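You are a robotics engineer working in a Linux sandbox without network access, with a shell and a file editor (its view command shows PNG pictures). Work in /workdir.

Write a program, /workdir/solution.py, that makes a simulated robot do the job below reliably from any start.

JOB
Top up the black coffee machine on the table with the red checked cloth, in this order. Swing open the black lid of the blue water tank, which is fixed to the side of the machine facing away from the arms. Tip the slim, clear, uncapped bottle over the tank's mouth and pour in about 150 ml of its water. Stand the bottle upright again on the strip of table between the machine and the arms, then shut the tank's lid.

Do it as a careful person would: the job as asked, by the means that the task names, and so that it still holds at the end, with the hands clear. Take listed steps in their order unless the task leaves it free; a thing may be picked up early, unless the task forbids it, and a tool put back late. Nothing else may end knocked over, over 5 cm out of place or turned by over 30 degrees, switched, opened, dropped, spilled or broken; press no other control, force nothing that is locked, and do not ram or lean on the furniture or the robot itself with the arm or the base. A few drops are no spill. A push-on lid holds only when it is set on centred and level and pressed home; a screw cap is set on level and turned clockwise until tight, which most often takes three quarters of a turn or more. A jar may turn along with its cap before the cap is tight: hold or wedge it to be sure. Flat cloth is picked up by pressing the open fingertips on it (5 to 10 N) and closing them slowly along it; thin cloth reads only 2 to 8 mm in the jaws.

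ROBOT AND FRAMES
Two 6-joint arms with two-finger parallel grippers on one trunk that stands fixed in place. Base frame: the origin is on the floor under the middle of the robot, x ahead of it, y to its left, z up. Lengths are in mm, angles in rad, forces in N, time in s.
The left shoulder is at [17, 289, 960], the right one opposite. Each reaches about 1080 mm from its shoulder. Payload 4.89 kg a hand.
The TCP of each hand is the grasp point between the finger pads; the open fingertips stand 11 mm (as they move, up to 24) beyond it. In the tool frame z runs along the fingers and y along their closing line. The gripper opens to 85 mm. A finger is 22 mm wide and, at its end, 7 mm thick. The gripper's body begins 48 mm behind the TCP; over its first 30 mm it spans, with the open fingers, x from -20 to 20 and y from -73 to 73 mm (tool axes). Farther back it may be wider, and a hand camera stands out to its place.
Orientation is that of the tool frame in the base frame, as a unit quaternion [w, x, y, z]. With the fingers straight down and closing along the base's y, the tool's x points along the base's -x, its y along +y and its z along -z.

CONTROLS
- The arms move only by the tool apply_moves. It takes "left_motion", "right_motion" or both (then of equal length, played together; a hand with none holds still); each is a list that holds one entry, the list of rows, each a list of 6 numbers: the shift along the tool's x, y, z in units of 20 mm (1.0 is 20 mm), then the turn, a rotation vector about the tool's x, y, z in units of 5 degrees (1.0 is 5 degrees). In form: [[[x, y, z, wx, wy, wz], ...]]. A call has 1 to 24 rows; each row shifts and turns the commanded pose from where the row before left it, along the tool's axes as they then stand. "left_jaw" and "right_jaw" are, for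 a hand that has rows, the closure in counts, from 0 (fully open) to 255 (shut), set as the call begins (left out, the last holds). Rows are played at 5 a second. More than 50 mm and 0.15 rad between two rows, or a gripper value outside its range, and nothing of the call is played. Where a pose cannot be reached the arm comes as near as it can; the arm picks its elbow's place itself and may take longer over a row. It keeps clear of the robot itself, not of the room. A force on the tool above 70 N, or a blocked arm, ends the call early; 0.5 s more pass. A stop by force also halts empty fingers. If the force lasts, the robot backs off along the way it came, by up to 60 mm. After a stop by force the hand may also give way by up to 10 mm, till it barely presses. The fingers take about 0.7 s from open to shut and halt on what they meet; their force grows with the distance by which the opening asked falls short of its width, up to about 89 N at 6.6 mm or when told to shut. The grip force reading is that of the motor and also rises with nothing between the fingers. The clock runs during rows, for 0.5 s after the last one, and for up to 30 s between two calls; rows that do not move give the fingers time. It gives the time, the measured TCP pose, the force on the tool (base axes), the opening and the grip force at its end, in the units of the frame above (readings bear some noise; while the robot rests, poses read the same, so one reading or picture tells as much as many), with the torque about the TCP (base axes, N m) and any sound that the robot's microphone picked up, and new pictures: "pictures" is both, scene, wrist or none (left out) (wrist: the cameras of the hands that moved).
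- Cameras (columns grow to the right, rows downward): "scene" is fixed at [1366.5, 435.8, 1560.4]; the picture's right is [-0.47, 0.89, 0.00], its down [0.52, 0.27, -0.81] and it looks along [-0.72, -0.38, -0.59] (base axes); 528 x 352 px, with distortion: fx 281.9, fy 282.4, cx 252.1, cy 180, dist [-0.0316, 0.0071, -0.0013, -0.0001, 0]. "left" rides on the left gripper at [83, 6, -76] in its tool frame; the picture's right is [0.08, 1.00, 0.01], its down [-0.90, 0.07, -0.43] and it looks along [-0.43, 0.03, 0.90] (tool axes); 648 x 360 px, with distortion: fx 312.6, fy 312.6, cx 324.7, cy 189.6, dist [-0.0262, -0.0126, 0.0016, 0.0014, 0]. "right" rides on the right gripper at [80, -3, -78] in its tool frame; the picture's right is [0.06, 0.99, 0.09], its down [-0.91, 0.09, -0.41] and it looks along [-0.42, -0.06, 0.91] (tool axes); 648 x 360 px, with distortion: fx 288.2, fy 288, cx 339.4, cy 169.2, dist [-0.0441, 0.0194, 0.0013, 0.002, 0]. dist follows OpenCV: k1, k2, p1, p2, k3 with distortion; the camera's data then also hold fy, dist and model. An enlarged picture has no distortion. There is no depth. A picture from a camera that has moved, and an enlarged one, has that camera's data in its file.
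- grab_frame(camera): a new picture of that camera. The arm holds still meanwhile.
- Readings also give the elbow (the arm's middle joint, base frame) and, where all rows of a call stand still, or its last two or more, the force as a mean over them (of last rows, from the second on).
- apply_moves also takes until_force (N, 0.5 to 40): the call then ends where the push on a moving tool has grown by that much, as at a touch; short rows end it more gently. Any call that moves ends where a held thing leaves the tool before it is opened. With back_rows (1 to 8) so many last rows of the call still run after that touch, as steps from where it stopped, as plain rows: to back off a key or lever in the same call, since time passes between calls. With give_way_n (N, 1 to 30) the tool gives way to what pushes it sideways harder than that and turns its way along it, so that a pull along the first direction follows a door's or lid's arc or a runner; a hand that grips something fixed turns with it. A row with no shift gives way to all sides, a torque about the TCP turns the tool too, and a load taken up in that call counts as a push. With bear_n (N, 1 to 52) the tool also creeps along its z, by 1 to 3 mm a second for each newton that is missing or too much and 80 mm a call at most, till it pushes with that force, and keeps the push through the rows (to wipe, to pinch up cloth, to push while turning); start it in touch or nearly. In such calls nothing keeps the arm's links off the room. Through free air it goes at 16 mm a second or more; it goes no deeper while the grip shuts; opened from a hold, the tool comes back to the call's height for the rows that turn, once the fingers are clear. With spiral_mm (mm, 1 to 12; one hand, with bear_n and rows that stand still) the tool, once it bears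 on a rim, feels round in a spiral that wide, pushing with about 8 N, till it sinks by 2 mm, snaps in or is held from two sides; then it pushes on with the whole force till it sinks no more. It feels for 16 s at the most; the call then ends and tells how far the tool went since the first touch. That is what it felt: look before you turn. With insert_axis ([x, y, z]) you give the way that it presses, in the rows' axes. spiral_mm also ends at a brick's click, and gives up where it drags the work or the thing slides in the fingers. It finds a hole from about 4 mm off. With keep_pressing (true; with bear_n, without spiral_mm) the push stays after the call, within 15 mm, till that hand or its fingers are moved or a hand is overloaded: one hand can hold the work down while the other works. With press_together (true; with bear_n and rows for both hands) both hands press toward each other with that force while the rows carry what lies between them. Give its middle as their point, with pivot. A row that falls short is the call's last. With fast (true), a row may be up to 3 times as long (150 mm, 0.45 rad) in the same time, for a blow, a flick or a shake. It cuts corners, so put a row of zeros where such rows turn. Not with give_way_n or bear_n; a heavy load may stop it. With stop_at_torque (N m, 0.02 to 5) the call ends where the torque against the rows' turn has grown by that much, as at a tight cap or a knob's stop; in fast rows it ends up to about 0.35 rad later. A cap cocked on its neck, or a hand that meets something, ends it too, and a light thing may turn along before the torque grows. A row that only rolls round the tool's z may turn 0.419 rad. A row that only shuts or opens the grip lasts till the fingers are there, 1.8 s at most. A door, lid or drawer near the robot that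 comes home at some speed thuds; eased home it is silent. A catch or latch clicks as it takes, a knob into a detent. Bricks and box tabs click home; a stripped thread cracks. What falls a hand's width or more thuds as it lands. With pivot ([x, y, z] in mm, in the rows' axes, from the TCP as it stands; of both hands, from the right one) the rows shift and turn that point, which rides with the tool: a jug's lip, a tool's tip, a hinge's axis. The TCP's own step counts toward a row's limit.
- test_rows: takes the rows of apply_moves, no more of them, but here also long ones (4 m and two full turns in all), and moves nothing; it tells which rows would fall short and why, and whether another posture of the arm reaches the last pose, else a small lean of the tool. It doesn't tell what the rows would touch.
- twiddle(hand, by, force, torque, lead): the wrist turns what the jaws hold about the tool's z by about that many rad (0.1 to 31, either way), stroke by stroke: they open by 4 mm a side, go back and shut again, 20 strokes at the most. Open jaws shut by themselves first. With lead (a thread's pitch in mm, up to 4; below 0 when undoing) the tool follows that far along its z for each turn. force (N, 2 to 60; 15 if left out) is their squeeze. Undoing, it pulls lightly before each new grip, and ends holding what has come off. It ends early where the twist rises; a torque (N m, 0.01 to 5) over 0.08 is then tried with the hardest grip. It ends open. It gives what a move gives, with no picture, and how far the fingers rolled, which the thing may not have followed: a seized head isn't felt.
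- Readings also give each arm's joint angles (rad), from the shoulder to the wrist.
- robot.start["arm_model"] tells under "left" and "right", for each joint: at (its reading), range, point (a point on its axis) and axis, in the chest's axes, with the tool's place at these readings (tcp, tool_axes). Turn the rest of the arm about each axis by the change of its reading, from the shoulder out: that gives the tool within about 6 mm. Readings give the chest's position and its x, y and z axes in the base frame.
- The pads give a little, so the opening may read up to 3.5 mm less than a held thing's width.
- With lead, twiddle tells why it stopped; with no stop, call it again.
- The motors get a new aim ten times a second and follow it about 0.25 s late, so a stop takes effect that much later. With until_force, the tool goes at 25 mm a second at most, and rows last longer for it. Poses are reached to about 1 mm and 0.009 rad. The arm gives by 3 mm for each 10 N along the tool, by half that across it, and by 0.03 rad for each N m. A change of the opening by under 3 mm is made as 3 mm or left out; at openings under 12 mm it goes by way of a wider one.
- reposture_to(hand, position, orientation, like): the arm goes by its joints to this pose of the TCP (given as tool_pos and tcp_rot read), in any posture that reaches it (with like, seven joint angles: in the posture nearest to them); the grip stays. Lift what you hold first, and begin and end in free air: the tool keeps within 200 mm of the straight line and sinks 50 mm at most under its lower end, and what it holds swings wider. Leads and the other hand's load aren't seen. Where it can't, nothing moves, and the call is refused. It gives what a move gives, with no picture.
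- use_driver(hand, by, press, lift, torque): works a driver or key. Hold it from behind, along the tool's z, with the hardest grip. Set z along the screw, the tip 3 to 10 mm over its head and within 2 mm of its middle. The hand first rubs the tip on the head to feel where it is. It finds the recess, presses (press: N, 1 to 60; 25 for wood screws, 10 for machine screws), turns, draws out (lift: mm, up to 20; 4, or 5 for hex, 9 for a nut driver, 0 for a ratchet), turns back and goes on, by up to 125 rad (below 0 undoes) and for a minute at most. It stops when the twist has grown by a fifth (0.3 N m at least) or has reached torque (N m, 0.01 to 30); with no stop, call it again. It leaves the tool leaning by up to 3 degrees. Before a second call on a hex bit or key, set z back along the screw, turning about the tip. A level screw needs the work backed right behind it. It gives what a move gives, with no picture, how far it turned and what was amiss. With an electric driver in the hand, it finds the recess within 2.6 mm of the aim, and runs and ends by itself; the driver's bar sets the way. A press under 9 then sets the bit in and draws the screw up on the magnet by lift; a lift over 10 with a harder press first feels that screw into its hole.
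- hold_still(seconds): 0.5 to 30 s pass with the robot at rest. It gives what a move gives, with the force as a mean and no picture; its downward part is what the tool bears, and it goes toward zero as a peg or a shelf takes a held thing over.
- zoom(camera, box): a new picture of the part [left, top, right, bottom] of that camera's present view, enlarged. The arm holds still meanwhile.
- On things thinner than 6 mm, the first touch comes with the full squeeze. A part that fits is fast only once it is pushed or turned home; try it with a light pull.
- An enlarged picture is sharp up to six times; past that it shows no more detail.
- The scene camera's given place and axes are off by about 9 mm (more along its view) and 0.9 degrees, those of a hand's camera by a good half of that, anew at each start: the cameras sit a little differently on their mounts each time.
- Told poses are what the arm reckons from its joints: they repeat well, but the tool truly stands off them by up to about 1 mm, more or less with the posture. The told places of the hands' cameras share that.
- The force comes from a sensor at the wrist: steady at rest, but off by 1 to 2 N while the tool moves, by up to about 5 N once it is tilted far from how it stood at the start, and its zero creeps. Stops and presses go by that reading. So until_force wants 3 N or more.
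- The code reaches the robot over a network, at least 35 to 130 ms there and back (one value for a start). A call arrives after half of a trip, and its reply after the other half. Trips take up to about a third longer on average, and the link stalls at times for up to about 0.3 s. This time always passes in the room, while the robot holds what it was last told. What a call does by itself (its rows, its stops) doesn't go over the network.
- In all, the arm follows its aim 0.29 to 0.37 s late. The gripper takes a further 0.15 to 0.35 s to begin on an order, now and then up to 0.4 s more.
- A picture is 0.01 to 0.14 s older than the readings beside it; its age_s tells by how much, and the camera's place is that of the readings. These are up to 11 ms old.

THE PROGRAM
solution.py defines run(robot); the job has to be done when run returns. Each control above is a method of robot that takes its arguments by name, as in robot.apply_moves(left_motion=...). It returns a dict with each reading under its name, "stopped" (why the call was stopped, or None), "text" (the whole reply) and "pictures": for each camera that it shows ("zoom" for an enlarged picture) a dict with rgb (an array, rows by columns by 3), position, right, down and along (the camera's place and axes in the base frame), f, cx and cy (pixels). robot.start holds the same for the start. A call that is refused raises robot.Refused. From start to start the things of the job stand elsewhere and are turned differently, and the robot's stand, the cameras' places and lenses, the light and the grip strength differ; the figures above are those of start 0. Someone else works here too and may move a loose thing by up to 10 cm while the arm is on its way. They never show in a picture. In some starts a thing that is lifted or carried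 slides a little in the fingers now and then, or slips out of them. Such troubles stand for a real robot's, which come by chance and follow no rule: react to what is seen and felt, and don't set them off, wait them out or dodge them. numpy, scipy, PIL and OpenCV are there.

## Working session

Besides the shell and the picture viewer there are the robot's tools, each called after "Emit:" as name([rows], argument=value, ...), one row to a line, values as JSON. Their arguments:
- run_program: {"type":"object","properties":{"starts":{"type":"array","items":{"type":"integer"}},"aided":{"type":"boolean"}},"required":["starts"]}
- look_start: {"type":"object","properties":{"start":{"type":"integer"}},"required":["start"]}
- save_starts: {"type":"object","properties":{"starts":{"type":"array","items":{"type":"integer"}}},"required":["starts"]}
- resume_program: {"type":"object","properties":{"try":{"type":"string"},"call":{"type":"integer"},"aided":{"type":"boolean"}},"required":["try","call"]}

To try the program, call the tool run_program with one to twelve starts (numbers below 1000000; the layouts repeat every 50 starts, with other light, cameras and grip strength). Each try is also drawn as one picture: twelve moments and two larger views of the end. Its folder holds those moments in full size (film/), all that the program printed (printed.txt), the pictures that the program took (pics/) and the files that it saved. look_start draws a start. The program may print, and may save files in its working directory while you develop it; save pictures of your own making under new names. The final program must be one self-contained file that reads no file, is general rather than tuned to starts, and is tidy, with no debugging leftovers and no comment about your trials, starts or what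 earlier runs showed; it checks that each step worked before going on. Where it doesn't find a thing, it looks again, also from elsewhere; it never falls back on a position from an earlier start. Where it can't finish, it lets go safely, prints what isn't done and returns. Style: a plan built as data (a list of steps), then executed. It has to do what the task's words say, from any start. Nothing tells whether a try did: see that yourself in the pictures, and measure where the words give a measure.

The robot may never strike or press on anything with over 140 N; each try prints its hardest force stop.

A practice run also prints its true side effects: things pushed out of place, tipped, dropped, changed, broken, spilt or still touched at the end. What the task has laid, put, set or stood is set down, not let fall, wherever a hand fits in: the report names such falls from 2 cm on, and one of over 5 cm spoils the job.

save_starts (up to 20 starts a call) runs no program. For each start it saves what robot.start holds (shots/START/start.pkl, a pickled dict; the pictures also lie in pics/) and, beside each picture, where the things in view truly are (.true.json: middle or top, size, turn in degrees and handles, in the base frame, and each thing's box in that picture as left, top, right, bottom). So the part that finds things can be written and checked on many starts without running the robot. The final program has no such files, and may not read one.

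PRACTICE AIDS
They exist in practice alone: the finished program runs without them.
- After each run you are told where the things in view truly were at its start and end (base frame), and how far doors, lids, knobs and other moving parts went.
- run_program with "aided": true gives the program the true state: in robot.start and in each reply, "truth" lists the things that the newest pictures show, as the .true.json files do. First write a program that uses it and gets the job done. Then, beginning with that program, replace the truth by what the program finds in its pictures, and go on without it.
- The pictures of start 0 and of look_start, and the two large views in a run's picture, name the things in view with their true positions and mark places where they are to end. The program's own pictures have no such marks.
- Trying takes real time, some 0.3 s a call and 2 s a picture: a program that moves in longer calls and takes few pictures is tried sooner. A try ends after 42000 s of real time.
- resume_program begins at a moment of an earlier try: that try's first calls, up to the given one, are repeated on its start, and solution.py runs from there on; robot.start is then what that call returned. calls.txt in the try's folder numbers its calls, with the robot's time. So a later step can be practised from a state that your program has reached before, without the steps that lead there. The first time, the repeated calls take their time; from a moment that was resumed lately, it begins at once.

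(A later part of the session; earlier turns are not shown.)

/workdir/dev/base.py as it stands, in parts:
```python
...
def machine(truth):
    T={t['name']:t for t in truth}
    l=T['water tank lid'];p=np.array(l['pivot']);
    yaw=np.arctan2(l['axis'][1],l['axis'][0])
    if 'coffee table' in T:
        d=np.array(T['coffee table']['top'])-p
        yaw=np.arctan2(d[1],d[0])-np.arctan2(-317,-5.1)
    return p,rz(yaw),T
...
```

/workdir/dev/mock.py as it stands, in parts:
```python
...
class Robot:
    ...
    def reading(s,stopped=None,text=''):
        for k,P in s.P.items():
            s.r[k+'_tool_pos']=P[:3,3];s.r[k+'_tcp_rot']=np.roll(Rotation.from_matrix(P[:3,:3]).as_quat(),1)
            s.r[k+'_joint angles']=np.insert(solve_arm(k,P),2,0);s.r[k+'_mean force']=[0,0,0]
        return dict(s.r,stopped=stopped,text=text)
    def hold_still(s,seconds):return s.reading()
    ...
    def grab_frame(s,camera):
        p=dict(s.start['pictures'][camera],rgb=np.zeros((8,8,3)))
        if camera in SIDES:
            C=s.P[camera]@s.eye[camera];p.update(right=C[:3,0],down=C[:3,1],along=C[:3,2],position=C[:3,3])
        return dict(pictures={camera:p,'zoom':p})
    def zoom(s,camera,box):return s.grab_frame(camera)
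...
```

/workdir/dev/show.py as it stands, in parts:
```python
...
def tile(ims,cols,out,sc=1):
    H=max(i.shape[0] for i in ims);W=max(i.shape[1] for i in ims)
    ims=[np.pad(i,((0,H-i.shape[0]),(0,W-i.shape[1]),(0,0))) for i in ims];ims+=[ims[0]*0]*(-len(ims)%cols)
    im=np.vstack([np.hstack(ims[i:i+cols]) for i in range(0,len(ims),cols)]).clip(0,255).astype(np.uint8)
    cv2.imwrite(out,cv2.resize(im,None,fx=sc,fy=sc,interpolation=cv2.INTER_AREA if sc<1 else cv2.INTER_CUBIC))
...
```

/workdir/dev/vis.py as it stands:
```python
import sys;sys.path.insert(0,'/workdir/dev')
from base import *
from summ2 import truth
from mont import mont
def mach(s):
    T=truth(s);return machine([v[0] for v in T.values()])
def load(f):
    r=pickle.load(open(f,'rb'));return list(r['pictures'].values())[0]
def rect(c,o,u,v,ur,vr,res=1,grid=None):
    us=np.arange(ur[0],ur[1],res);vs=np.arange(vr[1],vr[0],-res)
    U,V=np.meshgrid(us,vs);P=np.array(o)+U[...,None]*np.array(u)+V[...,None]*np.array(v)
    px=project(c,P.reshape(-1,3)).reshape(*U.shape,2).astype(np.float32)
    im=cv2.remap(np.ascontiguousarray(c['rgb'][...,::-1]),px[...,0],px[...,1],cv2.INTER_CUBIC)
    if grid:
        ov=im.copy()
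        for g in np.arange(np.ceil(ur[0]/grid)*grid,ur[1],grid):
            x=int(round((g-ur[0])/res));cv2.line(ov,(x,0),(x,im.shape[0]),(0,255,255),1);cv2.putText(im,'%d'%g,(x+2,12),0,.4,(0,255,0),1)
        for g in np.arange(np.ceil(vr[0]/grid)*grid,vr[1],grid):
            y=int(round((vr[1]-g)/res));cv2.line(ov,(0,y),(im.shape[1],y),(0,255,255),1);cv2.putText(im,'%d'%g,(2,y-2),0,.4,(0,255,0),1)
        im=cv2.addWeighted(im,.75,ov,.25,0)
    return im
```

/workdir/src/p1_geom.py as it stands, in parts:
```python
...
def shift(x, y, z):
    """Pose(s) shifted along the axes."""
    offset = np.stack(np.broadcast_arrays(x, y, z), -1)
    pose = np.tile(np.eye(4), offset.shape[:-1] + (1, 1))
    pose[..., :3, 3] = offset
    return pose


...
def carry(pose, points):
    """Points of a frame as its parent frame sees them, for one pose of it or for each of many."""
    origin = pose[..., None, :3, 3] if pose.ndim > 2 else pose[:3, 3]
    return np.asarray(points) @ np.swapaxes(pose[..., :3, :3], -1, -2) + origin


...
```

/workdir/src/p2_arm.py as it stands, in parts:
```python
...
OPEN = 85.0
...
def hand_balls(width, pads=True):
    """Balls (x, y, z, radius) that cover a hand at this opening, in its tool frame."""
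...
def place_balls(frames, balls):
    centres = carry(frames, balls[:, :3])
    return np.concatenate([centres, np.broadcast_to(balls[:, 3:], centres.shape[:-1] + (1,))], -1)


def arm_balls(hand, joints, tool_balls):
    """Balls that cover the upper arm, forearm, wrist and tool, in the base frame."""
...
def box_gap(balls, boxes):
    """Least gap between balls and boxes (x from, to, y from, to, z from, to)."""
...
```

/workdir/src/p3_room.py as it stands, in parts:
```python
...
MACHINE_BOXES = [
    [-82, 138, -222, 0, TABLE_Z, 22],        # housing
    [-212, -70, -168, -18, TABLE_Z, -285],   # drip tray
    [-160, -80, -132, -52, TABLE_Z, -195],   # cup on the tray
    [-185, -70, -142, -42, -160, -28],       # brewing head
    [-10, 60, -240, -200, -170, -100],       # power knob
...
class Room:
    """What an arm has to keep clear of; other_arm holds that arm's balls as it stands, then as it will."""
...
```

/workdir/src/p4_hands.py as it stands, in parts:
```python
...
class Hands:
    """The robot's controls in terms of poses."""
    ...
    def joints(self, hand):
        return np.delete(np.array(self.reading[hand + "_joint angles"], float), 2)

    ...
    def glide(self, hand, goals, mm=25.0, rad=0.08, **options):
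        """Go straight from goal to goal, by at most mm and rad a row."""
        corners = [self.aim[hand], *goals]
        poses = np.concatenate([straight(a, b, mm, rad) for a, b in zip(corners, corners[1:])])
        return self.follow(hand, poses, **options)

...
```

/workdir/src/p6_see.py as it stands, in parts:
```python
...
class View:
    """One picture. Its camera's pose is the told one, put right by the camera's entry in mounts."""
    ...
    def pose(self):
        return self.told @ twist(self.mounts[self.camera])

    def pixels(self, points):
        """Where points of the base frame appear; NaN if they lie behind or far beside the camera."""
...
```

```bash
cd /workdir/runs; cat 020_start325/log.txt; for s in 313 220 328; do echo == $s; grep -E "grip [0-9-]|WATER" 020_start$s/log.txt | paste - - | cut -c1-260; done
```

```text
fit 3 0.08 [ 2.99 -1.96  0.06]
fit 7 0.21 [ 0.1   0.48 -0.84]
fit 11 0.33 [-0.56  0.47 -0.37]
10 survey [0.56 0.51 0.6  0.44 0.48 0.31 0.09 0.22] [-169.08 -277.06] err [0.46 1.27] 
-- find the machine and the bottle True 187 82.9
   stop 157.0 stopped in row 6 (right hand): the force on the tool changed by as much as was asked; the commanded pose now lies on the row's line, as far along as the tool got
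-- open the tank's lid True 210 165.2
leg left [-0.91  0.   -0.42 90.  ] [-195.   83.] None
leg right [ 0.95  0.   -0.33 75.  ] [ 180. -317.] [-1.12  0.08 -0.65  0.  ]
11 find_bottle [0.71] [-167.71 -276.55] err [1.83 1.79] 
12 find_bottle [0.69 0.59] [-169.16 -276.74] err [0.38 1.6 ] 
13 sees_bottle [0.61] [-169.99 -278.14] err [-0.44  0.19] 
14 sees_bottle [0.46] [-168.07 -276.97] err [1.47 1.37] 
empty [-0.49  1.45 -2.95]
jaw 79.6 65.9 [-0.99  1.67 -1.63]
lifted [-0.84  1.16 -6.29]
   stop 231.4 stopped in row 7 (left hand): the force on the tool changed by as much as was asked; the commanded pose now lies on the row's line, as far along as the tool got
resting [-0.16  1.12 -5.08]
jaw 85.2 0.1 [-0.07  1.16 -2.92]
15 sees_bottle [0.49] [-194.26   85.11] err [1.45 3.76] 
16 find_bottle [0.59] [-195.99   79.  ] err [-0.29 -2.35] 
17 find_bottle [0.56 0.62] [-198.13   77.97] err [-2.43 -3.39] 
18 sees_bottle [0.61] [-195.35   80.53] err [ 0.36 -0.82] 
19 sees_bottle [0.66] [-195.4    81.61] err [0.31 0.26] 
empty [ 3.17  2.32 -2.07]
jaw 79.2 66.2 [ 3.13  2.44 -1.83]
lifted [ 2.62  2.34 -6.18]
-- pick up the bottle True 367 282.3
25 grip 0.29 slide [ 1.23  1.11  1.95 -0.03  1.01 -0.09] err [-0.79 -1.74  0.17 -0.86] first [-2.64 -0.66 -0.31 -0.24] 79.2
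WATER [251. 218.] [0.15 0.22] left 234.0 poured 0.0 tilt 0.0 extra 0.0
31 grip 0.30 slide [ 1.72  1.14  2.64 -0.03  0.88 -0.1 ] err [-0.24 -1.16  0.87 -0.16] first [-2.94 -0.06  0.14  0.36] 79.2
WATER [184. 151.] [0.16 0.21] left 168.0 poured 66.0 tilt 91.5 extra 0.0
37 grip 0.29 slide [1.53 1.07 1.8  0.02 0.86 0.08] err [-0.92 -0.8  -0.08 -0.42] first [-2.8   0.29 -0.9   0.21] 79.2
WATER [119.  90.] [0.13 0.24] left 105.0 poured 129.0 tilt 95.5 extra -0.4
43 grip 0.27 slide [ 3.79  1.02  3.66 -0.04  0.36 -0.1 ] err [ 1.61 -1.06  1.92 -0.48] first [-2.94 -0.08 -0.45 -0.32] 79.2
WATER [108.  69.] [0.12 0.21] left 86.0 poured 148.0 tilt 98.3 extra -0.6
-- pour 150 ml into the tank True 2310 386.4
   stop 445.4 stopped in row 14 (right hand): the arm was blocked (forearm on something outside); the commanded pose is now the measured one
   stop 495.4 stopped in row 16 (right hand): the force on the tool changed by as much as was asked; the commanded pose now lies on the row's line, as far along as the tool got
resting [ 2.37  2.73 -3.59]
jaw 85.2 0.0 [ 2.81  2.53 -3.75]
44 sees_bottle [0.73] [ 205.09 -157.2 ] err [ 0.58 -0.2 ] 
leg left [-0.91  0.   -0.42 90.  ] [-120. -317.] None
45 find_bottle [0.51] [ 221.15 -130.69] err [16.63 26.3 ] 
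46 find_bottle [0.36 0.46] [ 204.57 -156.54] err [0.05 0.45] MOVED [-16.63 -26.3 ]
47 sees_bottle [0.6] [ 202.4  -157.83] err [-2.11 -0.83] 
48 sees_bottle [0.54] [ 201.7  -157.72] err [-2.82 -0.72] 
empty [0.49 0.44 0.22]
jaw 76.0 64.0 [0.22 0.66 4.23]
lifted [ 0.41  0.48 -1.94]
   stop 639.9 stopped in row 7 (left hand): the force on the tool changed by as much as was asked; the commanded pose now lies on the row's line, as far along as the tool got
resting [ 0.9   0.94 -3.65]
jaw 85.2 0.1 [ 0.51  1.16 -3.72]
49 sees_bottle [0.61] [-121.66 -318.69] err [-2.76 -2.54] 
-- stand the bottle on the strip True 868 648.8
   heard 697.5 heard: click
-- shut the tank's lid True 144 701.0
-- move the hands clear True 11 705.0
== 313
25 grip 0.31 slide [ 0.65 -0.26 -1.29  0.16 -1.52 -0.33] err [-2.27 -0.68 -2.16  0.65] first [-0.68 -0.45 -2.1   0.11] 78.8	WATER [413. 270.] [ 0.1  -0.01] left 271.0 poured 0.0 tilt 0.0 extra 0.0
31 grip 0.29 slide [ 0.07 -0.08 -1.12  0.06 -2.11 -0.11] err [-1.79 -0.35 -2.15 -0.11] first [-0.56 -0.29 -2.53 -0.51] 78.8	WATER [281. 191.] [0.12 0.  ] left 193.0 poured 78.0 tilt 89.6 extra 0.0
37 grip 0.33 slide [-1.94 -0.31 -3.09  0.06 -2.37 -0.11] err [-1.86 -0.55  0.93  0.26] first [ 0.35 -0.25 -2.14 -0.18] 78.8	WATER [294. 212.] [0.13 0.04] left 205.0 poured 67.0 tilt 89.6 extra 0.0
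43 grip 0.32 slide [-3.1  -0.32 -3.51  0.14 -1.89 -0.3 ] err [-2.31 -0.77  2.49  0.41] first [-0.25 -0.48 -1.79 -0.18] 78.8	WATER [169. 154.] [0.11 0.04] left 151.0 poured 121.0 tilt 93.2 extra -0.3
49 grip 0.32 slide [-1.82 -0.49 -3.13  0.02 -2.81 -0.02] err [-2.95 -0.64  0.25 -0.04] first [-0.64 -0.16 -2.69 -0.43] 78.8	WATER [107. 118.] [0.26 0.06] left 112.0 poured 161.0 tilt 95.1 extra 0.1
== 220
20 grip 0.48 slide [ 0.59 -0.49 -0.94  0.05 -0.21 -0.1 ] err [-1.69 -1.05 -1.2  -0.01] first [-0.56 -0.57 -1.06  0.09] 79.7	WATER [272. 263.] [0.09 0.04] left 268.0 poured 0.0 tilt 0.0 extra 0.0
26 grip 0.48 slide [ 0.63 -0.63 -0.93  0.06  0.04 -0.13] err [-0.83 -0.24 -1.41  0.11] first [ 0.28  0.38 -1.22  0.26] 79.7	WATER [238. 192.] [0.11 0.11] left 196.0 poured 72.0 tilt 89.7 extra 0.0
32 grip 0.29 slide [ 0.71 -1.91 -4.45  0.08 -0.11 -0.17] err [-5.01 -2.03 -0.37  0.11] first [-0.67 -0.14 -1.6   0.29] 79.7	WATER [238. 247.] [0.1  0.01] left 214.0 poured 40.0 tilt 89.7 extra 0.0
38 grip 0.29 slide [ 0.74 -2.07 -5.15  0.05 -0.07 -0.1 ] err [-5.   -2.3   0.78  0.1 ] first [-0.01 -0.25 -0.72  0.21] 79.7	WATER [134. 186.] [0.25 0.02] left 116.0 poured 138.0 tilt 92.7 extra 0.3
44 grip 0.29 slide [ 1.51 -2.14 -5.01  0.02 -1.02 -0.05] err [-5.94 -2.6  -0.12  0.19] first [-0.64 -0.46 -0.86  0.17] 79.7	WATER [117. 125.] [0.26 0.02] left 121.0 poured 154.0 tilt 96.0 extra -1.4
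== 328
20 grip 0.33 slide [ 0.81 -2.   -4.5   0.28 -0.35 -0.59] err [-3.96 -1.9  -0.06 -0.36] first [ 0.5   0.03 -1.23  0.28] 79.2	WATER [278. 229.] [0.14 0.03] left 274.0 poured 0.0 tilt 0.0 extra 0.0
26 grip 0.43 slide [ 0.85 -1.08 -7.74  0.35 -2.   -0.73] err [-6.34 -0.98  1.39  0.  ] first [ 1.25  0.02 -1.16  0.74] 79.2	WATER [291. 231.] [0.14 0.05] left 286.0 poured 0.0 tilt 0.0 extra 0.0
32 grip 0.37 slide [ 1.31 -1.01 -7.18  0.36 -1.55 -0.74] err [-6.97 -1.    0.29 -0.69] first [ 0.26 -0.08 -1.56  0.06] 79.2	WATER [300. 226.] [0.12 0.05] left 278.0 poured 0.0 tilt 0.0 extra 0.0
38 grip 0.36 slide [ 1.49 -0.86 -7.47  0.41 -1.05 -0.88] err [-6.39 -0.83  1.32 -0.8 ] first [ 1.13 -0.08 -0.51  0.12] 79.2	WATER [235. 226.] [0.13 0.07] left 230.0 poured 49.0 tilt 89.2 extra 0.0
44 grip 0.37 slide [ 1.32  0.47 -3.28  0.19 -0.61 -0.4 ] err [-2.84  1.06 -1.14 -0.03] first [ 0.76  0.55 -1.33  0.39] 79.2	WATER [159. 158.] [0.23 0.03] left 158.0 poured 129.0 tilt 91.7 extra 0.7
50 grip 0.38 slide [ 1.17 -0.29 -1.09  0.11 -0.19 -0.22] err [-0.59 -0.17 -2.22  0.41] first [ 0.91  0.09 -1.61  0.65] 79.2	WATER [128. 135.] [0.19 0.03] left 130.0 poured 161.0 tilt 94.7 extra -0.1
```

View /workdir/runs/020_start325/film.png

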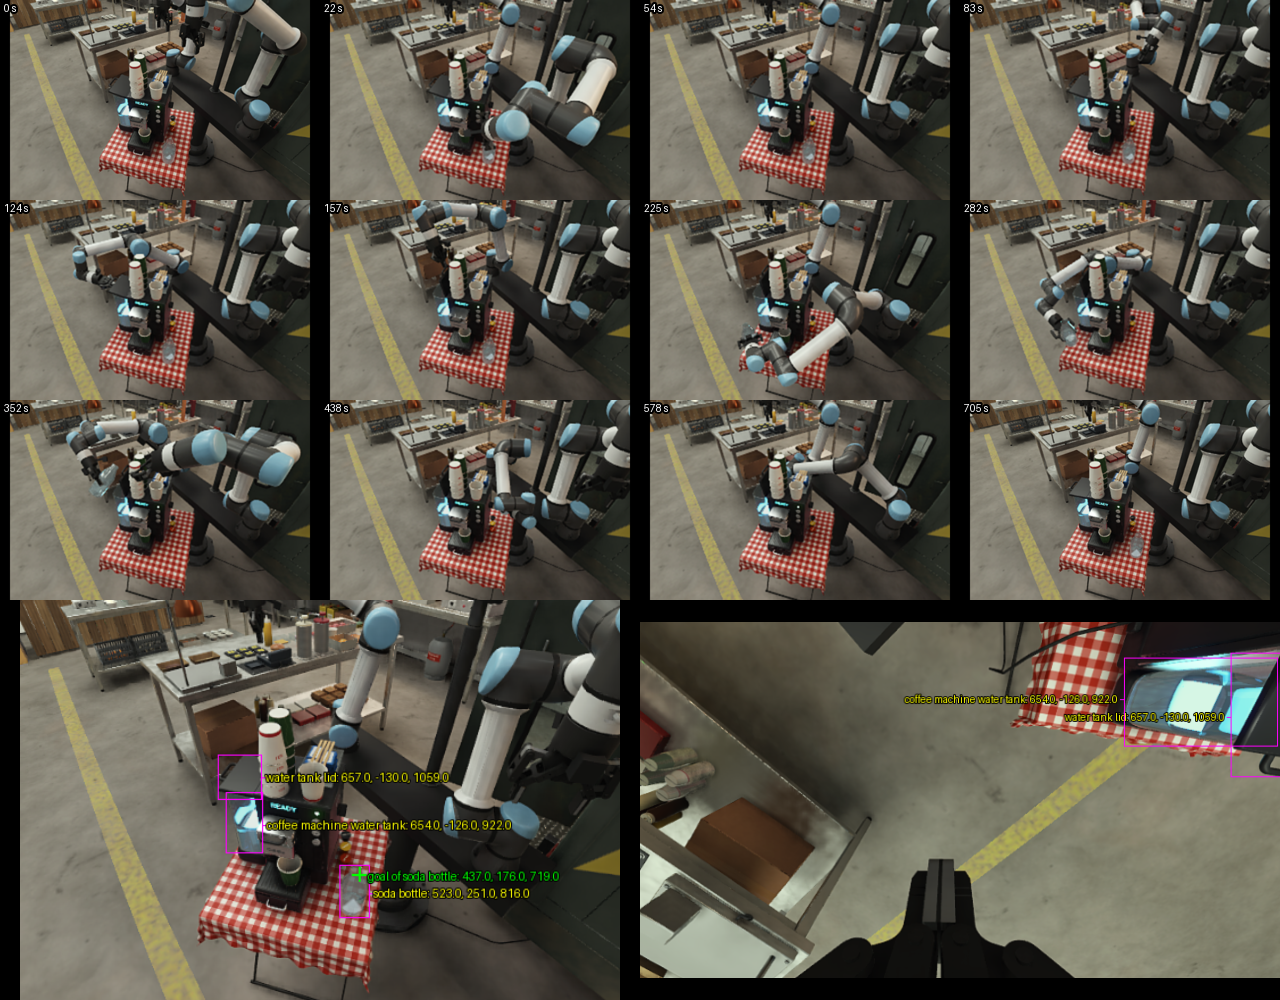

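```bash
cd /workdir/runs/020_start325; ls | head -80; grep -n -E " 4[2-5][0-9]\.[0-9]" calls.txt | cut -c1-260; cat ../../dev/lib.py; cat ../../dev/mock.py; cat ../../dev/show.py
```

```text
000_look_around_scene.pkl
001_look_around_left.pkl
002_look_around_right.pkl
003_survey_left.pkl
004_survey_left.pkl
005_survey_left.pkl
006_survey_left.pkl
007_survey_right.pkl
008_survey_right.pkl
009_survey_right.pkl
010_survey_right.pkl
011_find_bottle_left.pkl
012_find_bottle_left.pkl
013_sees_bottle_left.pkl
014_sees_bottle_left.pkl
015_sees_bottle_left.pkl
016_find_bottle_right.pkl
017_find_bottle_right.pkl
018_sees_bottle_right.pkl
019_sees_bottle_right.pkl
020_gauge_right.pkl
021_gauge_left.pkl
022_gauge_right.pkl
023_gauge_left.pkl
024_gauge_right.pkl
025_gauge_left.pkl
026_gauge_right.pkl
027_gauge_left.pkl
028_gauge_right.pkl
029_gauge_left.pkl
030_gauge_right.pkl
031_gauge_left.pkl
032_gauge_right.pkl
033_gauge_left.pkl
034_gauge_right.pkl
035_gauge_left.pkl
036_gauge_right.pkl
037_gauge_left.pkl
038_gauge_right.pkl
039_gauge_left.pkl
040_gauge_right.pkl
041_gauge_left.pkl
042_gauge_right.pkl
043_gauge_left.pkl
044_sees_bottle_right.pkl
045_find_bottle_left.pkl
046_find_bottle_left.pkl
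047_sees_bottle_left.pkl
048_sees_bottle_left.pkl
049_sees_bottle_left.pkl
cal.pk
calls.txt
film
film.png
log.txt
pics
printed.txt
solution.py
state_open_lid.pk
state_pour.pk
state_shut_lid.pk
state_stand_back.pk
state_stand_bottle.pk
state_survey.pk
state_take_bottle.pk
280:280 421.4 s apply_moves
281:281 421.5 s test_rows
282:282 425.4 s apply_moves
283:283 425.5 s test_rows
284:284 429.4 s apply_moves
285:285 429.4 s test_rows
286:286 432.9 s apply_moves
287:287 433.0 s test_rows
288:288 437.7 s apply_moves
289:289 437.8 s test_rows
290:290 442.0 s apply_moves
291:291 442.1 s test_rows
292:292 445.4 s apply_moves
293:293 445.5 s test_rows
294:294 448.2 s apply_moves
import sys,glob;sys.path.insert(0,'/workdir/dev')
import pickle,time
from vis import mach,rect,mont,load
for f in sorted(glob.glob('/workdir/src/p*.py')): exec(compile(open(f).read(),f,'exec'))
np.set_printoptions(suppress=True,linewidth=200,precision=2)
def true_room(s):
    P,M,T=mach(s%50);m=make_pose(P,M)
    return Room(m,bottle=carry(np.linalg.inv(m),T['soda bottle']['centre'])[:2]),T
def start_of(s): return pickle.load(open(f'/workdir/shots/{s}/start.pkl','rb'))
def run_of(d,pat='*'):
    return [dict(pickle.load(open(f,'rb')),file=f) for f in sorted(glob.glob(f'/workdir/runs/{d}/{pat}.pkl'))]
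from show import tile
def calibrated(d):
    import os
    R=run_of(d);mounts={c:np.zeros(6) for c in ('scene','left','right')}
    f=f'/workdir/runs/{d}/cal.pk'
    if os.path.exists(f):m,mo=pickle.load(open(f,'rb'));mounts.update(mo)
    else:
        views=[View(r['camera'],r['picture'],mounts) for r in R if r['tag'] in('start','survey')]
        m=spot_machine(views[:3]);m,w=fit_machine(views[:3],m);m,w=fit_machine(views,m);pickle.dump((m,mounts),open(f,'wb'))
    return R,m,mounts
def tool_of(r,hand):
    class Rb:start=r['reading']
    return Hands(Rb).pose(hand)
def true_spot(r,m):return carry(np.linalg.inv(m),r['truth']['soda bottle']['centre'])[:2]
def standing_views(runs):
    for d in runs:
        R,m,mounts=calibrated(d)
        for r in R:
            if r['tag'] in('near','far','at','pick_up','put_down','find_bottle') and r.get('grip') is None:
                v=View(r['camera'],r['picture'],mounts);b=true_spot(r,m);P=Room(m).standing(b);e=(np.linalg.inv(P)@v.pose)[:3,3]
                yield r,v,m,b,e
def draw(v,P,k=2,im=None,col=(0,255,0)):
    pt=outline((np.linalg.inv(P)@v.pose)[None,:3,3])[0][0]
    if im is None:im=cv2.resize(255*(v.rgb[...,::-1]/255)**.75,None,fx=k,fy=k,interpolation=cv2.INTER_CUBIC)
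    for q in v.pixels(carry(P,pt)):
        if np.isfinite(q).all():cv2.circle(im,tuple(int(round(x)) for x in q*k+(k-1)/2),2,col,-1)
    return im
"""Kinematic dry run of the whole plan; perception is replaced by the truth."""
from lib import *
import lib,io,contextlib
from t_pour import true_clutter
G=lib.__dict__
class Robot:
    class Refused(Exception):pass
    def __init__(s,layout,room):
        s.start=start_of(layout);s.r=dict(s.start);s.room=room;s.rows=0;s.low=1e9
        h=Hands(s);s.P={k:h.pose(k) for k in SIDES};s.mo={c:np.zeros(6) for c in('scene',*SIDES)}
        s.eye={k:np.linalg.inv(s.P[k])@View(k,s.start['pictures'][k],s.mo).told for k in SIDES}
    def reading(s,stopped=None,text=''):
        for k,P in s.P.items():
            s.r[k+'_tool_pos']=P[:3,3];s.r[k+'_tcp_rot']=np.roll(Rotation.from_matrix(P[:3,:3]).as_quat(),1)
            s.r[k+'_joint angles']=np.insert(solve_arm(k,P),2,0);s.r[k+'_mean force']=[0,0,0]
        return dict(s.r,stopped=stopped,text=text)
    def hold_still(s,seconds):return s.reading()
    def test_rows(s,**k):return dict(text='')
    def grab_frame(s,camera):
        p=dict(s.start['pictures'][camera],rgb=np.zeros((8,8,3)))
        if camera in SIDES:
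            C=s.P[camera]@s.eye[camera];p.update(right=C[:3,0],down=C[:3,1],along=C[:3,2],position=C[:3,3])
        return dict(pictures={camera:p,'zoom':p})
    def zoom(s,camera,box):return s.grab_frame(camera)
    def apply_moves(s,**k):
        hand='left' if 'left_motion' in k else 'right';F={};f=sys._getframe()
        while f:F[f.f_code.co_name]=f.f_locals;f=f.f_back
        if hand+'_jaw' in k:
            w=85*(1-k[hand+'_jaw']/255);s.r[hand+'_width']=78 if 60<w<75 else w
        for row in k[hand+'_motion'][0]:
            s.P[hand]=s.P[hand]@twist(np.array(row)*ROW_UNITS);s.rows+=1
            q=solve_arm(hand,s.P[hand]);assert joint_room(q)>-.03,('joints',list(F)[:6],q)
            if 'lower' in F and 'until_force' in k and s.P[hand][2,3]<=F['lower']['pose'][2,3]:
                s.room.bottle=F['put_down']['spot'];return s.reading('force')
            if 'sweep' in F and k.get('until_force')==6 and np.linalg.norm((F['sweep']['stroke'].poses(s.room.machine,LID_OPEN)[0]-s.P[hand])[:3,3])<2:return s.reading('force')
        return s.reading(text='click' if 'work_latch' in F and F['work_latch']['end']<-2*DEG else '')
def dry(n):
    layout=n%50;room,T=true_room(layout);room.clutter=true_clutter(layout,room);rng=np.random.default_rng(n)
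    if n>=50:
        room.machine=room.machine@MAP_MIDDLE@shift(*rng.uniform(-25,25,2),rng.uniform(-10,10))@turn(2,rng.uniform(-4,4)*DEG)@np.linalg.inv(MAP_MIDDLE)
        for _ in range(99):
            b=room.bottle+rng.uniform(-1,1,2)*(70 if n>=100 else 25)
            if on_table(b,42) and room.elbow_room(b)>45 and box_gap(np.r_[b,TABLE_Z+20,40][None],MACHINE_BOXES+[TANK_BOX])>10:room.bottle=b;break
    cells=floor_plan(MAP_MIDDLE,MAP_REACH,MAP_STEP);room.clutter=np.minimum(room.clutter,box_gap(np.pad(cells,((0,0),(0,0),(0,1)))[:,:,None],MACHINE_BOXES+[TANK_BOX]))
    rb=Robot(layout,room);log=[]
    G['RNG']=np.random.default_rng(n);G['spot_machine']=lambda v:room.machine;G['fit_machine']=lambda v,m:(m,0)
    G['spot_bottle']=lambda r,v,a,k:(np.ones(len(v)),room.bottle.copy());G['map_clutter']=lambda *a:room.clutter.copy()
    def sg(r,hand,S,grip):
        P=[t@np.linalg.inv(grip) for v,t in S];e=(np.linalg.inv(P[3])@S[3][0].pose)[:3,3]
        log.append('watch b%.0f d%.0f down%.0f'%(np.arctan2(e[1],e[0])/DEG,np.linalg.norm(e-[0,0,97]),-np.arcsin(S[3][0].pose[2,2])/DEG));return 1,grip,P
    G['see_grip']=sg;G['water_match']=lambda v,p:np.zeros(3)
    def rd(s,a,b):s.poured=150*(len(s.evidence)-1);s.left=250-s.poured
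    Measure.read=rd
    def legs(r,with_pour):
        L=OLD['choose_legs'](r,with_pour);log.append(' '.join('%s%d/%d%s%s%s'%(l.hand[0],l.grip[2,3],round(np.arcsin(-l.grip[2,2])/DEG),'u' if l.grip[2,0]>0 else 'd','*'*(l.tipping is not None),l.spot.round()) for l in L));return L
    def st(r,h,side):
        k=OLD['choose_stroke'](r,h,side);log.append('%.2f'%k.merit);return k
    def ct(r,h,g,near,hints=()):
        k=OLD['choose_tipping'](r,h,g,near,hints)
        if hints:log.append('tip %.2f'%k[0])
        return k
    G.update(choose_legs=legs,choose_stroke=st,choose_tipping=ct)
    out=io.StringIO();t=time.time()
    with contextlib.redirect_stdout(out):
        try:run(rb)
        except AssertionError as e:print('ASSERT',e)
    print(n,'%.0fs'%(time.time()-t),rb.rows,' '.join(dict.fromkeys(log)),'|',out.getvalue().replace('\n',' ').replace('Poured 150 ml. ','').replace('The job is done.','ok'),flush=True)
OLD=dict(G)
if __name__=='__main__':
    for n in map(int,sys.argv[1:]):dry(n)
import sys,pickle,cv2,numpy as np
def tile(ims,cols,out,sc=1):
    H=max(i.shape[0] for i in ims);W=max(i.shape[1] for i in ims)
    ims=[np.pad(i,((0,H-i.shape[0]),(0,W-i.shape[1]),(0,0))) for i in ims];ims+=[ims[0]*0]*(-len(ims)%cols)
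    im=np.vstack([np.hstack(ims[i:i+cols]) for i in range(0,len(ims),cols)]).clip(0,255).astype(np.uint8)
    cv2.imwrite(out,cv2.resize(im,None,fx=sc,fy=sc,interpolation=cv2.INTER_AREA if sc<1 else cv2.INTER_CUBIC))
if __name__=='__main__':
    ims=[]
    for f in sys.argv[4:]:
        im=pickle.load(open(f,'rb'))['picture']['rgb'][...,::-1].copy();cv2.putText(im,'/'.join(f.split('/')[-2:])[:-4],(2,14),0,.5,(0,255,0),1);ims.append(im)
    tile(ims,int(sys.argv[2]),sys.argv[1],float(sys.argv[3]))
```

```bash
cd /workdir; cat > solution.py <<'E'
import pickle
def run(robot):
    r=robot.start
    print(r['text'])
    pickle.dump({k:v for k,v in r.items() if k!='pictures'},open('r.pk','wb'))
    a=robot.zoom(camera='scene',box=[200,60,420,260])
    b=robot.grab_frame(camera='scene')
    c=robot.grab_frame(camera='right')
    pickle.dump([a['pictures'],b['pictures'],c['pictures']],open('p.pk','wb'))
    print([t for t in b['truth']+a['truth'] if 'power' in t['name']])
E
```

```text
(no output)
```

Emit:
resume_program(try="runs/020_start325", call=292, aided=true)

```text
start 325: the program ran to its end; ended at 446 s after 3 calls; force stops 0; side effects: coffee power is still touched; soda bottle is still touched; picture: runs/021_start325/film.png
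truly, at the start (base frame, mm): water tank lid middle [657.0, -130.0, 1072.0], turned to 12.3 degrees (shut 0.0, open 80.0); soda bottle middle [586.0, 256.0, 816.0], turned 39.0 degrees; coffee machine water tank middle [654.0, -126.0, 922.0], turned 131.0 degrees; coffee table top [437.0, 176.0, 719.0], turned 41.0 degrees; wooden stirrer middle [473.0, 29.0, 1152.0], turned -138.0 degrees; sugar sachet middle [477.0, 35.0, 1148.0], turned -135.0 degrees; wooden stirrer middle [481.0, 20.0, 1152.0], turned -138.0 degrees; sugar sachet middle [475.0, 33.0, 1142.0], turned -139.0 degrees; sugar sachet middle [469.0, 27.0, 1136.0], turned -137.0 degrees; wooden stirrer middle [489.0, 11.0, 1152.0], turned -139.0 degrees; sugar sachet middle [472.0, 30.0, 1130.0], turned -135.0 degrees; wooden stirrer middle [497.0, 2.0, 1152.0], turned -138.0 degrees; sugar sachet middle [474.0, 32.0, 1124.0], turned -135.0 degrees; sugar sachet middle [492.0, -5.0, 1148.0], turned -142.0 degrees; sugar sachet middle [468.0, 26.0, 1118.0], turned -138.0 degrees; sugar sachet middle [504.0, 5.0, 1142.0], turned -142.0 degrees
truly, at the end (base frame, mm): water tank lid middle [630.0, -99.0, 1123.0], turned to 80.0 degrees (shut 0.0, open 80.0); soda bottle middle [292.0, 61.0, 852.0], turned 175.0 degrees; coffee machine water tank middle [654.0, -126.0, 922.0], turned 131.0 degrees; coffee table top [437.0, 176.0, 719.0], turned 41.0 degrees; coffee capsule middle [366.0, 9.0, 731.0], turned -29.0 degrees; coffee capsule middle [400.0, 54.0, 731.0], turned 4.0 degrees; coffee capsule middle [433.0, 98.0, 731.0], turned 23.0 degrees; coffee machine power switch middle [465.0, 91.0, 989.0], turned to 88.6 degrees (shut 0.0, open 90.0); hot water button middle [577.0, 127.0, 949.0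], slid to -0.0 (shut 0.0, open 4.0); sugar sachet middle [468.0, 27.0, 1094.0], turned -141.0 degrees; sugar sachet middle [478.0, 35.0, 1100.0], turned -140.0 degrees; sugar sachet middle [464.0, 23.0, 1112.0], turned -138.0 degrees; sugar sachet middle [475.0, 33.0, 1106.0], turned -140.0 degrees; large coffee button middle [577.0, 127.0, 989.0], slid to -0.0 (shut 0.0, open 4.0); clear food tub middle [485.0, 15.0, 1110.0], turned -139.0 degrees; sugar sachet middle [468.0, 26.0, 1118.0], turned -138.0 degrees
truly, parts that move: water tank lid turns from 0 (shut) to 80 (open) degrees: 12.3 at the start, 12.3 to 80 on the way, 80 at the end; small coffee button slides from 0 (shut) to 4 (open) mm: -0 at the start, -0 to -0 on the way, -0 at the end; capsule flap turns from 0 (shut) to 85 (open) degrees: -0 at the start, -0 to -0 on the way, -0 at the end; large coffee button slides from 0 (shut) to 4 (open) mm: -0 at the start, -0 to -0 on the way, -0 at the end; hot water button slides from 0 (shut) to 4 (open) mm: -0 at the start, -0 to -0 on the way, -0 at the end; coffee machine power switch turns from 0 (shut) to 90 (open) degrees: 90 at the start, 88.6 to 90 on the way, 88.6 at the end; used capsule drawer slides from 0 (shut) to 100 (open) mm: 0 at the start, 0 to 0 on the way, 0 at the end
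t: 445.4
left_tool_pos: [391.8, 525.0, 1319.9]
left_tcp_rot: [-0.026, -0.345, 0.938, -0.011]
left_force: [0.7, 0.1, -0.6]
left_moment: [-0.02, 0.08, -0.01]
left_width: 85.2
left_gripper_force: 0.0
left_joint angles: [-0.7, -0.248, 0.0, 1.297, 0.993, 1.571, 0.003]
left_elbow: [-14.9, 347.0, 1371.9]
right_tool_pos: [291.6, 58.7, 830.2]
right_tcp_rot: [-0.444, -0.513, 0.639, -0.363]
right_force: [-1.2, 0.0, -0.2]
right_moment: [0.14, -0.24, 0.26]
right_width: 79.2
right_gripper_force: 64.8
right_joint angles: [1.012, 1.007, 0.0, 1.045, 0.85, 1.897, -0.115]
right_elbow: [244.0, -112.0, 1187.1]
right joints allow a turn about the tool's z of: [3.142, -2.793]
the right forearm leant on something, up to 83 N
chest position: [-0.6, 0.3, 960.0]
chest axes: [[1.0, -0.0001, 0.0008], [0.0001, 1.0, -0.0002], [-0.0008, 0.0002, 1.0]]
hardest press of base, trunk or arm so far: 82 N
stops so far: 1
stopped in row 14 (right hand): the arm was blocked (forearm on something outside); the commanded pose is now the measured one
[{'name': 'coffee machine power switch', 'centre': [465.0, 91.0, 989.0], 'handles': [[460.0, 97.0, 989.0]], 'moves': 'turns', 'axis': [0.66, -0.75, 0.0], 'pivot': [473.0, 82.0, 989.0], 'now': 88.6, 'shut_open': [0.0, 90.0]}, {'name': 'coffee machine power switch', 'centre': [465.0, 91.0, 989.0], 'handles': [[460.0, 97.0, 989.0]], 'moves': 'turns', 'axis': [0.66, -0.75, 0.0], 'pivot': [473.0, 82.0, 989.0], 'now': 88.6, 'shut_open': [0.0, 90.0]}]
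```

```bash
cd /workdir; cat src/p*.py > solution.py; cd dev; export OMP_NUM_THREADS=1 OPENBLAS_NUM_THREADS=1; cat > t_knob.py <<'E'
from lib import *
m,mo=pickle.load(open('../runs/020_start325/cal.pk','rb'));inv=np.linalg.inv(m)
for p in [465,91,989],[460,97,989],[473,82,989],[577,127,949],[577,127,989]:print(carry(inv,np.array(p,float)))
q=np.array([1.012,1.007,1.045,.85,1.897,-.115])
for n,b in zip('upper fore wrist tool'.split(),arm_balls('right',q,hand_balls(OPEN))):
    b=place_balls(inv,b)
    if n!='tool':print(n,b)
    print(n,[round(float(box_gap(b,[x])),1) for x in MACHINE_BOXES])
P=pickle.load(open('../runs/021_start325/p.pk','rb'))
tile([P[0]['zoom']['rgb'][...,::-1],P[2]['right']['rgb'][...,::-1]],2,'/tmp/a.png',1.2)
E
python t_knob.py
```

```text
[  30.25 -234.2   -77.37]
[  30.05 -242.01  -77.37]
[  30.18 -222.16  -77.37]
[ -77.66 -187.34 -117.37]
[ -77.66 -187.34  -77.37]
upper [[ 671.75 -117.48 -106.37   68.  ]
 [ 693.3  -189.32 -106.37   68.  ]
 [ 714.84 -261.16 -106.37   68.  ]
 [ 654.72 -266.66  -68.96   50.  ]
 [ 608.57 -280.5   -38.5    50.  ]
 [ 562.43 -294.34   -8.04   50.  ]
 [ 516.28 -308.18   22.42   50.  ]
 [ 470.13 -322.02   52.88   50.  ]
 [ 423.98 -335.86   83.34   50.  ]
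 [ 370.76 -364.35  120.75   66.  ]
 [ 350.65 -297.3   120.75   66.  ]
 [ 330.54 -230.25  120.75   66.  ]]
upper [150.5, 507.5, 461.2, 370.3, 283.2, 219.9, 125.8]
fore [[ 270.24 -245.2    88.35   44.  ]
 [ 224.9  -258.8    63.64   44.  ]
 [ 179.56 -272.4    38.92   44.  ]
 [ 134.22 -286.     14.2    44.  ]
 [  88.88 -299.59  -10.51   44.  ]
 [  43.54 -313.19  -35.23   44.  ]]
fore [20.0, 266.4, 227.3, 161.4, 53.7, 150.9, 28.2]
wrist [[  -8.33 -309.96  -60.69   48.  ]
 [   6.03 -357.85  -60.69   48.  ]
 [  20.4  -405.74  -60.69   48.  ]
 [  38.5  -447.29  -46.69   50.  ]
 [  18.65 -453.25 -100.33   50.  ]
 [  -1.21 -459.2  -153.96   50.  ]]
wrist [40.0, 224.5, 186.2, 130.9, 32.2, 170.6, 67.2]
tool [57.1, 212.1, 232.2, 222.7, 72.8, 268.0, 167.6]
```

View /tmp/a.png

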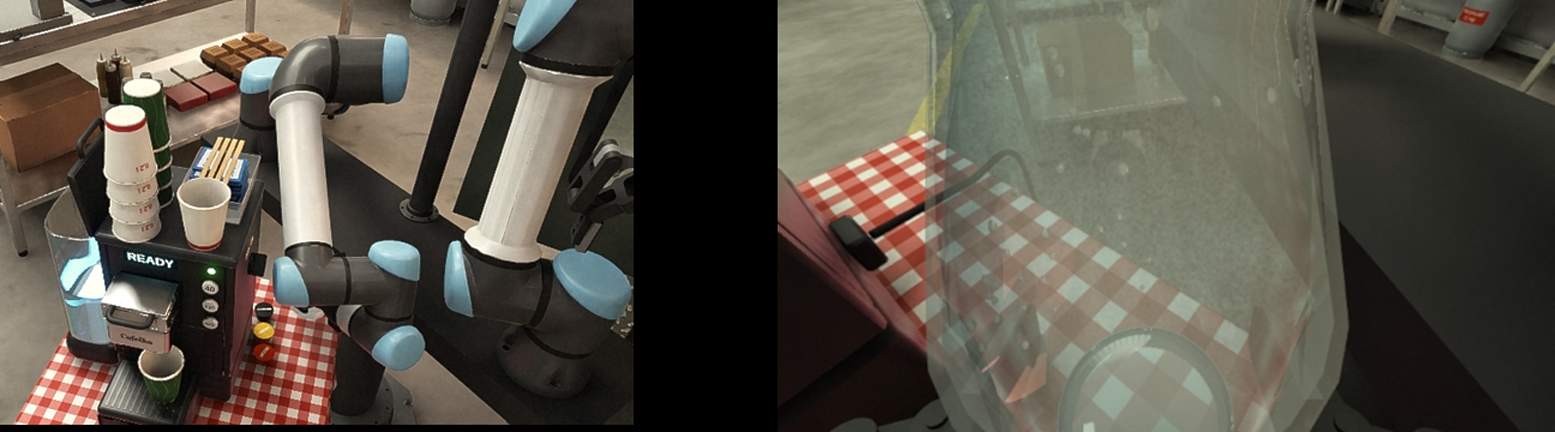

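```bash
cd /workdir; cat src/p*.py > solution.py; cat >> solution.py <<'E'

import pickle
def run(robot):
    st=pickle.load(open('/workdir/runs/020_start325/state_pour.pk','rb'))
    h=Hands(robot);room=Room(**st['room']);out=[]
    def knob(r):return [t['now'] for t in r.get('truth',[]) if 'power' in t['name']]
    a=robot.zoom(camera='scene',box=[266,130,336,176]);out.append(a['pictures']['zoom']);print(knob(a))
    r=robot.hold_still(seconds=3);print(r['text'][-420:])
    a=robot.zoom(camera='scene',box=[266,130,336,176]);out.append(a['pictures']['zoom']);print(knob(a))
    P=h.pose('right');d=room.machine[:3,1]
    for k in [-10,-6,-4,-2,0,2,4,6,8,10,12,14,16,18,20,24]:
        s=h.glide('right',[shift(*(k*d))@P],mm=1)
        t=[l for l in h.reading['text'].split('\n') if 'leant' in l or 'touch' in l]
        print(k,s,t,h.joints('right'))
        if s or t:break
    a=robot.zoom(camera='scene',box=[266,130,336,176]);out.append(a['pictures']['zoom']);print(knob(a))
    pickle.dump(out,open('p.pk','wb'))
E
```

```text
(no output)
```

Emit:
resume_program(try="runs/020_start325", call=292, aided=true)

```text
start 325: the program ran to its end; ended at 452 s after 6 calls; force stops 0; side effects: soda bottle is still touched; picture: runs/022_start325/film.png
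truly, at the start (base frame, mm): water tank lid middle [657.0, -130.0, 1072.0], turned to 12.3 degrees (shut 0.0, open 80.0); soda bottle middle [586.0, 256.0, 816.0], turned 39.0 degrees; coffee machine water tank middle [654.0, -126.0, 922.0], turned 131.0 degrees; coffee table top [437.0, 176.0, 719.0], turned 41.0 degrees; wooden stirrer middle [473.0, 29.0, 1152.0], turned -138.0 degrees; sugar sachet middle [477.0, 35.0, 1148.0], turned -135.0 degrees; wooden stirrer middle [481.0, 20.0, 1152.0], turned -138.0 degrees; sugar sachet middle [475.0, 33.0, 1142.0], turned -139.0 degrees; sugar sachet middle [469.0, 27.0, 1136.0], turned -137.0 degrees; wooden stirrer middle [489.0, 11.0, 1152.0], turned -139.0 degrees; sugar sachet middle [472.0, 30.0, 1130.0], turned -135.0 degrees; wooden stirrer middle [497.0, 2.0, 1152.0], turned -138.0 degrees; sugar sachet middle [474.0, 32.0, 1124.0], turned -135.0 degrees; sugar sachet middle [492.0, -5.0, 1148.0], turned -142.0 degrees; sugar sachet middle [468.0, 26.0, 1118.0], turned -138.0 degrees; sugar sachet middle [504.0, 5.0, 1142.0], turned -142.0 degrees
truly, at the end (base frame, mm): water tank lid middle [630.0, -99.0, 1123.0], turned to 80.0 degrees (shut 0.0, open 80.0); soda bottle middle [288.0, 67.0, 851.0], turned 174.0 degrees; coffee machine water tank middle [654.0, -126.0, 922.0], turned 131.0 degrees; coffee table top [437.0, 176.0, 719.0], turned 41.0 degrees; coffee capsule middle [366.0, 9.0, 731.0], turned -29.0 degrees; coffee capsule middle [400.0, 54.0, 731.0], turned 4.0 degrees; coffee capsule middle [433.0, 98.0, 731.0], turned 23.0 degrees; coffee machine power switch middle [465.0, 91.0, 989.0], turned to 89.3 degrees (shut 0.0, open 90.0); hot water button middle [577.0, 127.0, 949.0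], slid to -0.0 (shut 0.0, open 4.0); sugar sachet middle [468.0, 27.0, 1094.0], turned -141.0 degrees; sugar sachet middle [478.0, 35.0, 1100.0], turned -140.0 degrees; sugar sachet middle [464.0, 23.0, 1112.0], turned -138.0 degrees; sugar sachet middle [475.0, 33.0, 1106.0], turned -140.0 degrees; large coffee button middle [577.0, 127.0, 989.0], slid to -0.0 (shut 0.0, open 4.0); clear food tub middle [485.0, 15.0, 1110.0], turned -139.0 degrees; sugar sachet middle [468.0, 26.0, 1118.0], turned -138.0 degrees
truly, parts that move: water tank lid turns from 0 (shut) to 80 (open) degrees: 12.3 at the start, 12.3 to 80 on the way, 80 at the end; coffee machine power switch turns from 0 (shut) to 90 (open) degrees: 88.6 at the start, 88.6 to 89.3 on the way, 89.3 at the end; hot water button slides from 0 (shut) to 4 (open) mm: -0 at the start, -0 to -0 on the way, -0 at the end; large coffee button slides from 0 (shut) to 4 (open) mm: -0 at the start, -0 to -0 on the way, -0 at the end; small coffee button slides from 0 (shut) to 4 (open) mm: -0 at the start, -0 to -0 on the way, -0 at the end
[88.6]
13, -0.21]
right_moment: [0.14, -0.23, 0.25]
right_width: 79.2
right_gripper_force: 64.5
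right_joint angles: [1.012, 1.007, 0.0, 1.045, 0.85, 1.897, -0.115]
right_elbow: [244.0, -112.0, 1187.1]
the right forearm leant on something, up to 20 N
chest position: [-0.6, 0.2, 960.0]
chest axes: [[1.0, 0.0, 0.0007], [0.0, 1.0, -0.0001], [-0.0007, 0.0001, 1.0]]
hardest press of base, trunk or arm so far: 82 N
stops so far: 1
[88.6]
-10 None ['the right forearm leant on something, up to 19 N'] [ 1.023  1.021  1.021  0.836  1.885 -0.11 ]
[89.3]
```

```bash
cd /workdir/dev; export OMP_NUM_THREADS=1 OPENBLAS_NUM_THREADS=1; cat > t_knob2.py <<'E'
from lib import *
m,mo=pickle.load(open('../runs/020_start325/cal.pk','rb'));inv=np.linalg.inv(m)
q=np.array([1.012,1.007,1.045,.85,1.897,-.115])
P=pickle.load(open('../runs/022_start325/p.pk','rb'))
ims=[]
for p in P[1:]:
    v=View('scene',p,mo);im=(255*(p['rgb'][...,::-1]/255.)**.6).copy()
    if not ims:
      for b in np.vstack(arm_balls('right',q,hand_balls(OPEN))[1:3]):
        c=v.pixels(b[:3]);r=b[3]*v.focus[0]/np.linalg.norm(b[:3]-v.pose[:3,3]);cv2.circle(im,tuple(int(x) for x in c),int(r),(0,255,0),1)
    ims.append(im)
tile(ims,2,'/tmp/a.png',1.4)
E
python t_knob2.py
```

```text
(no output)
```

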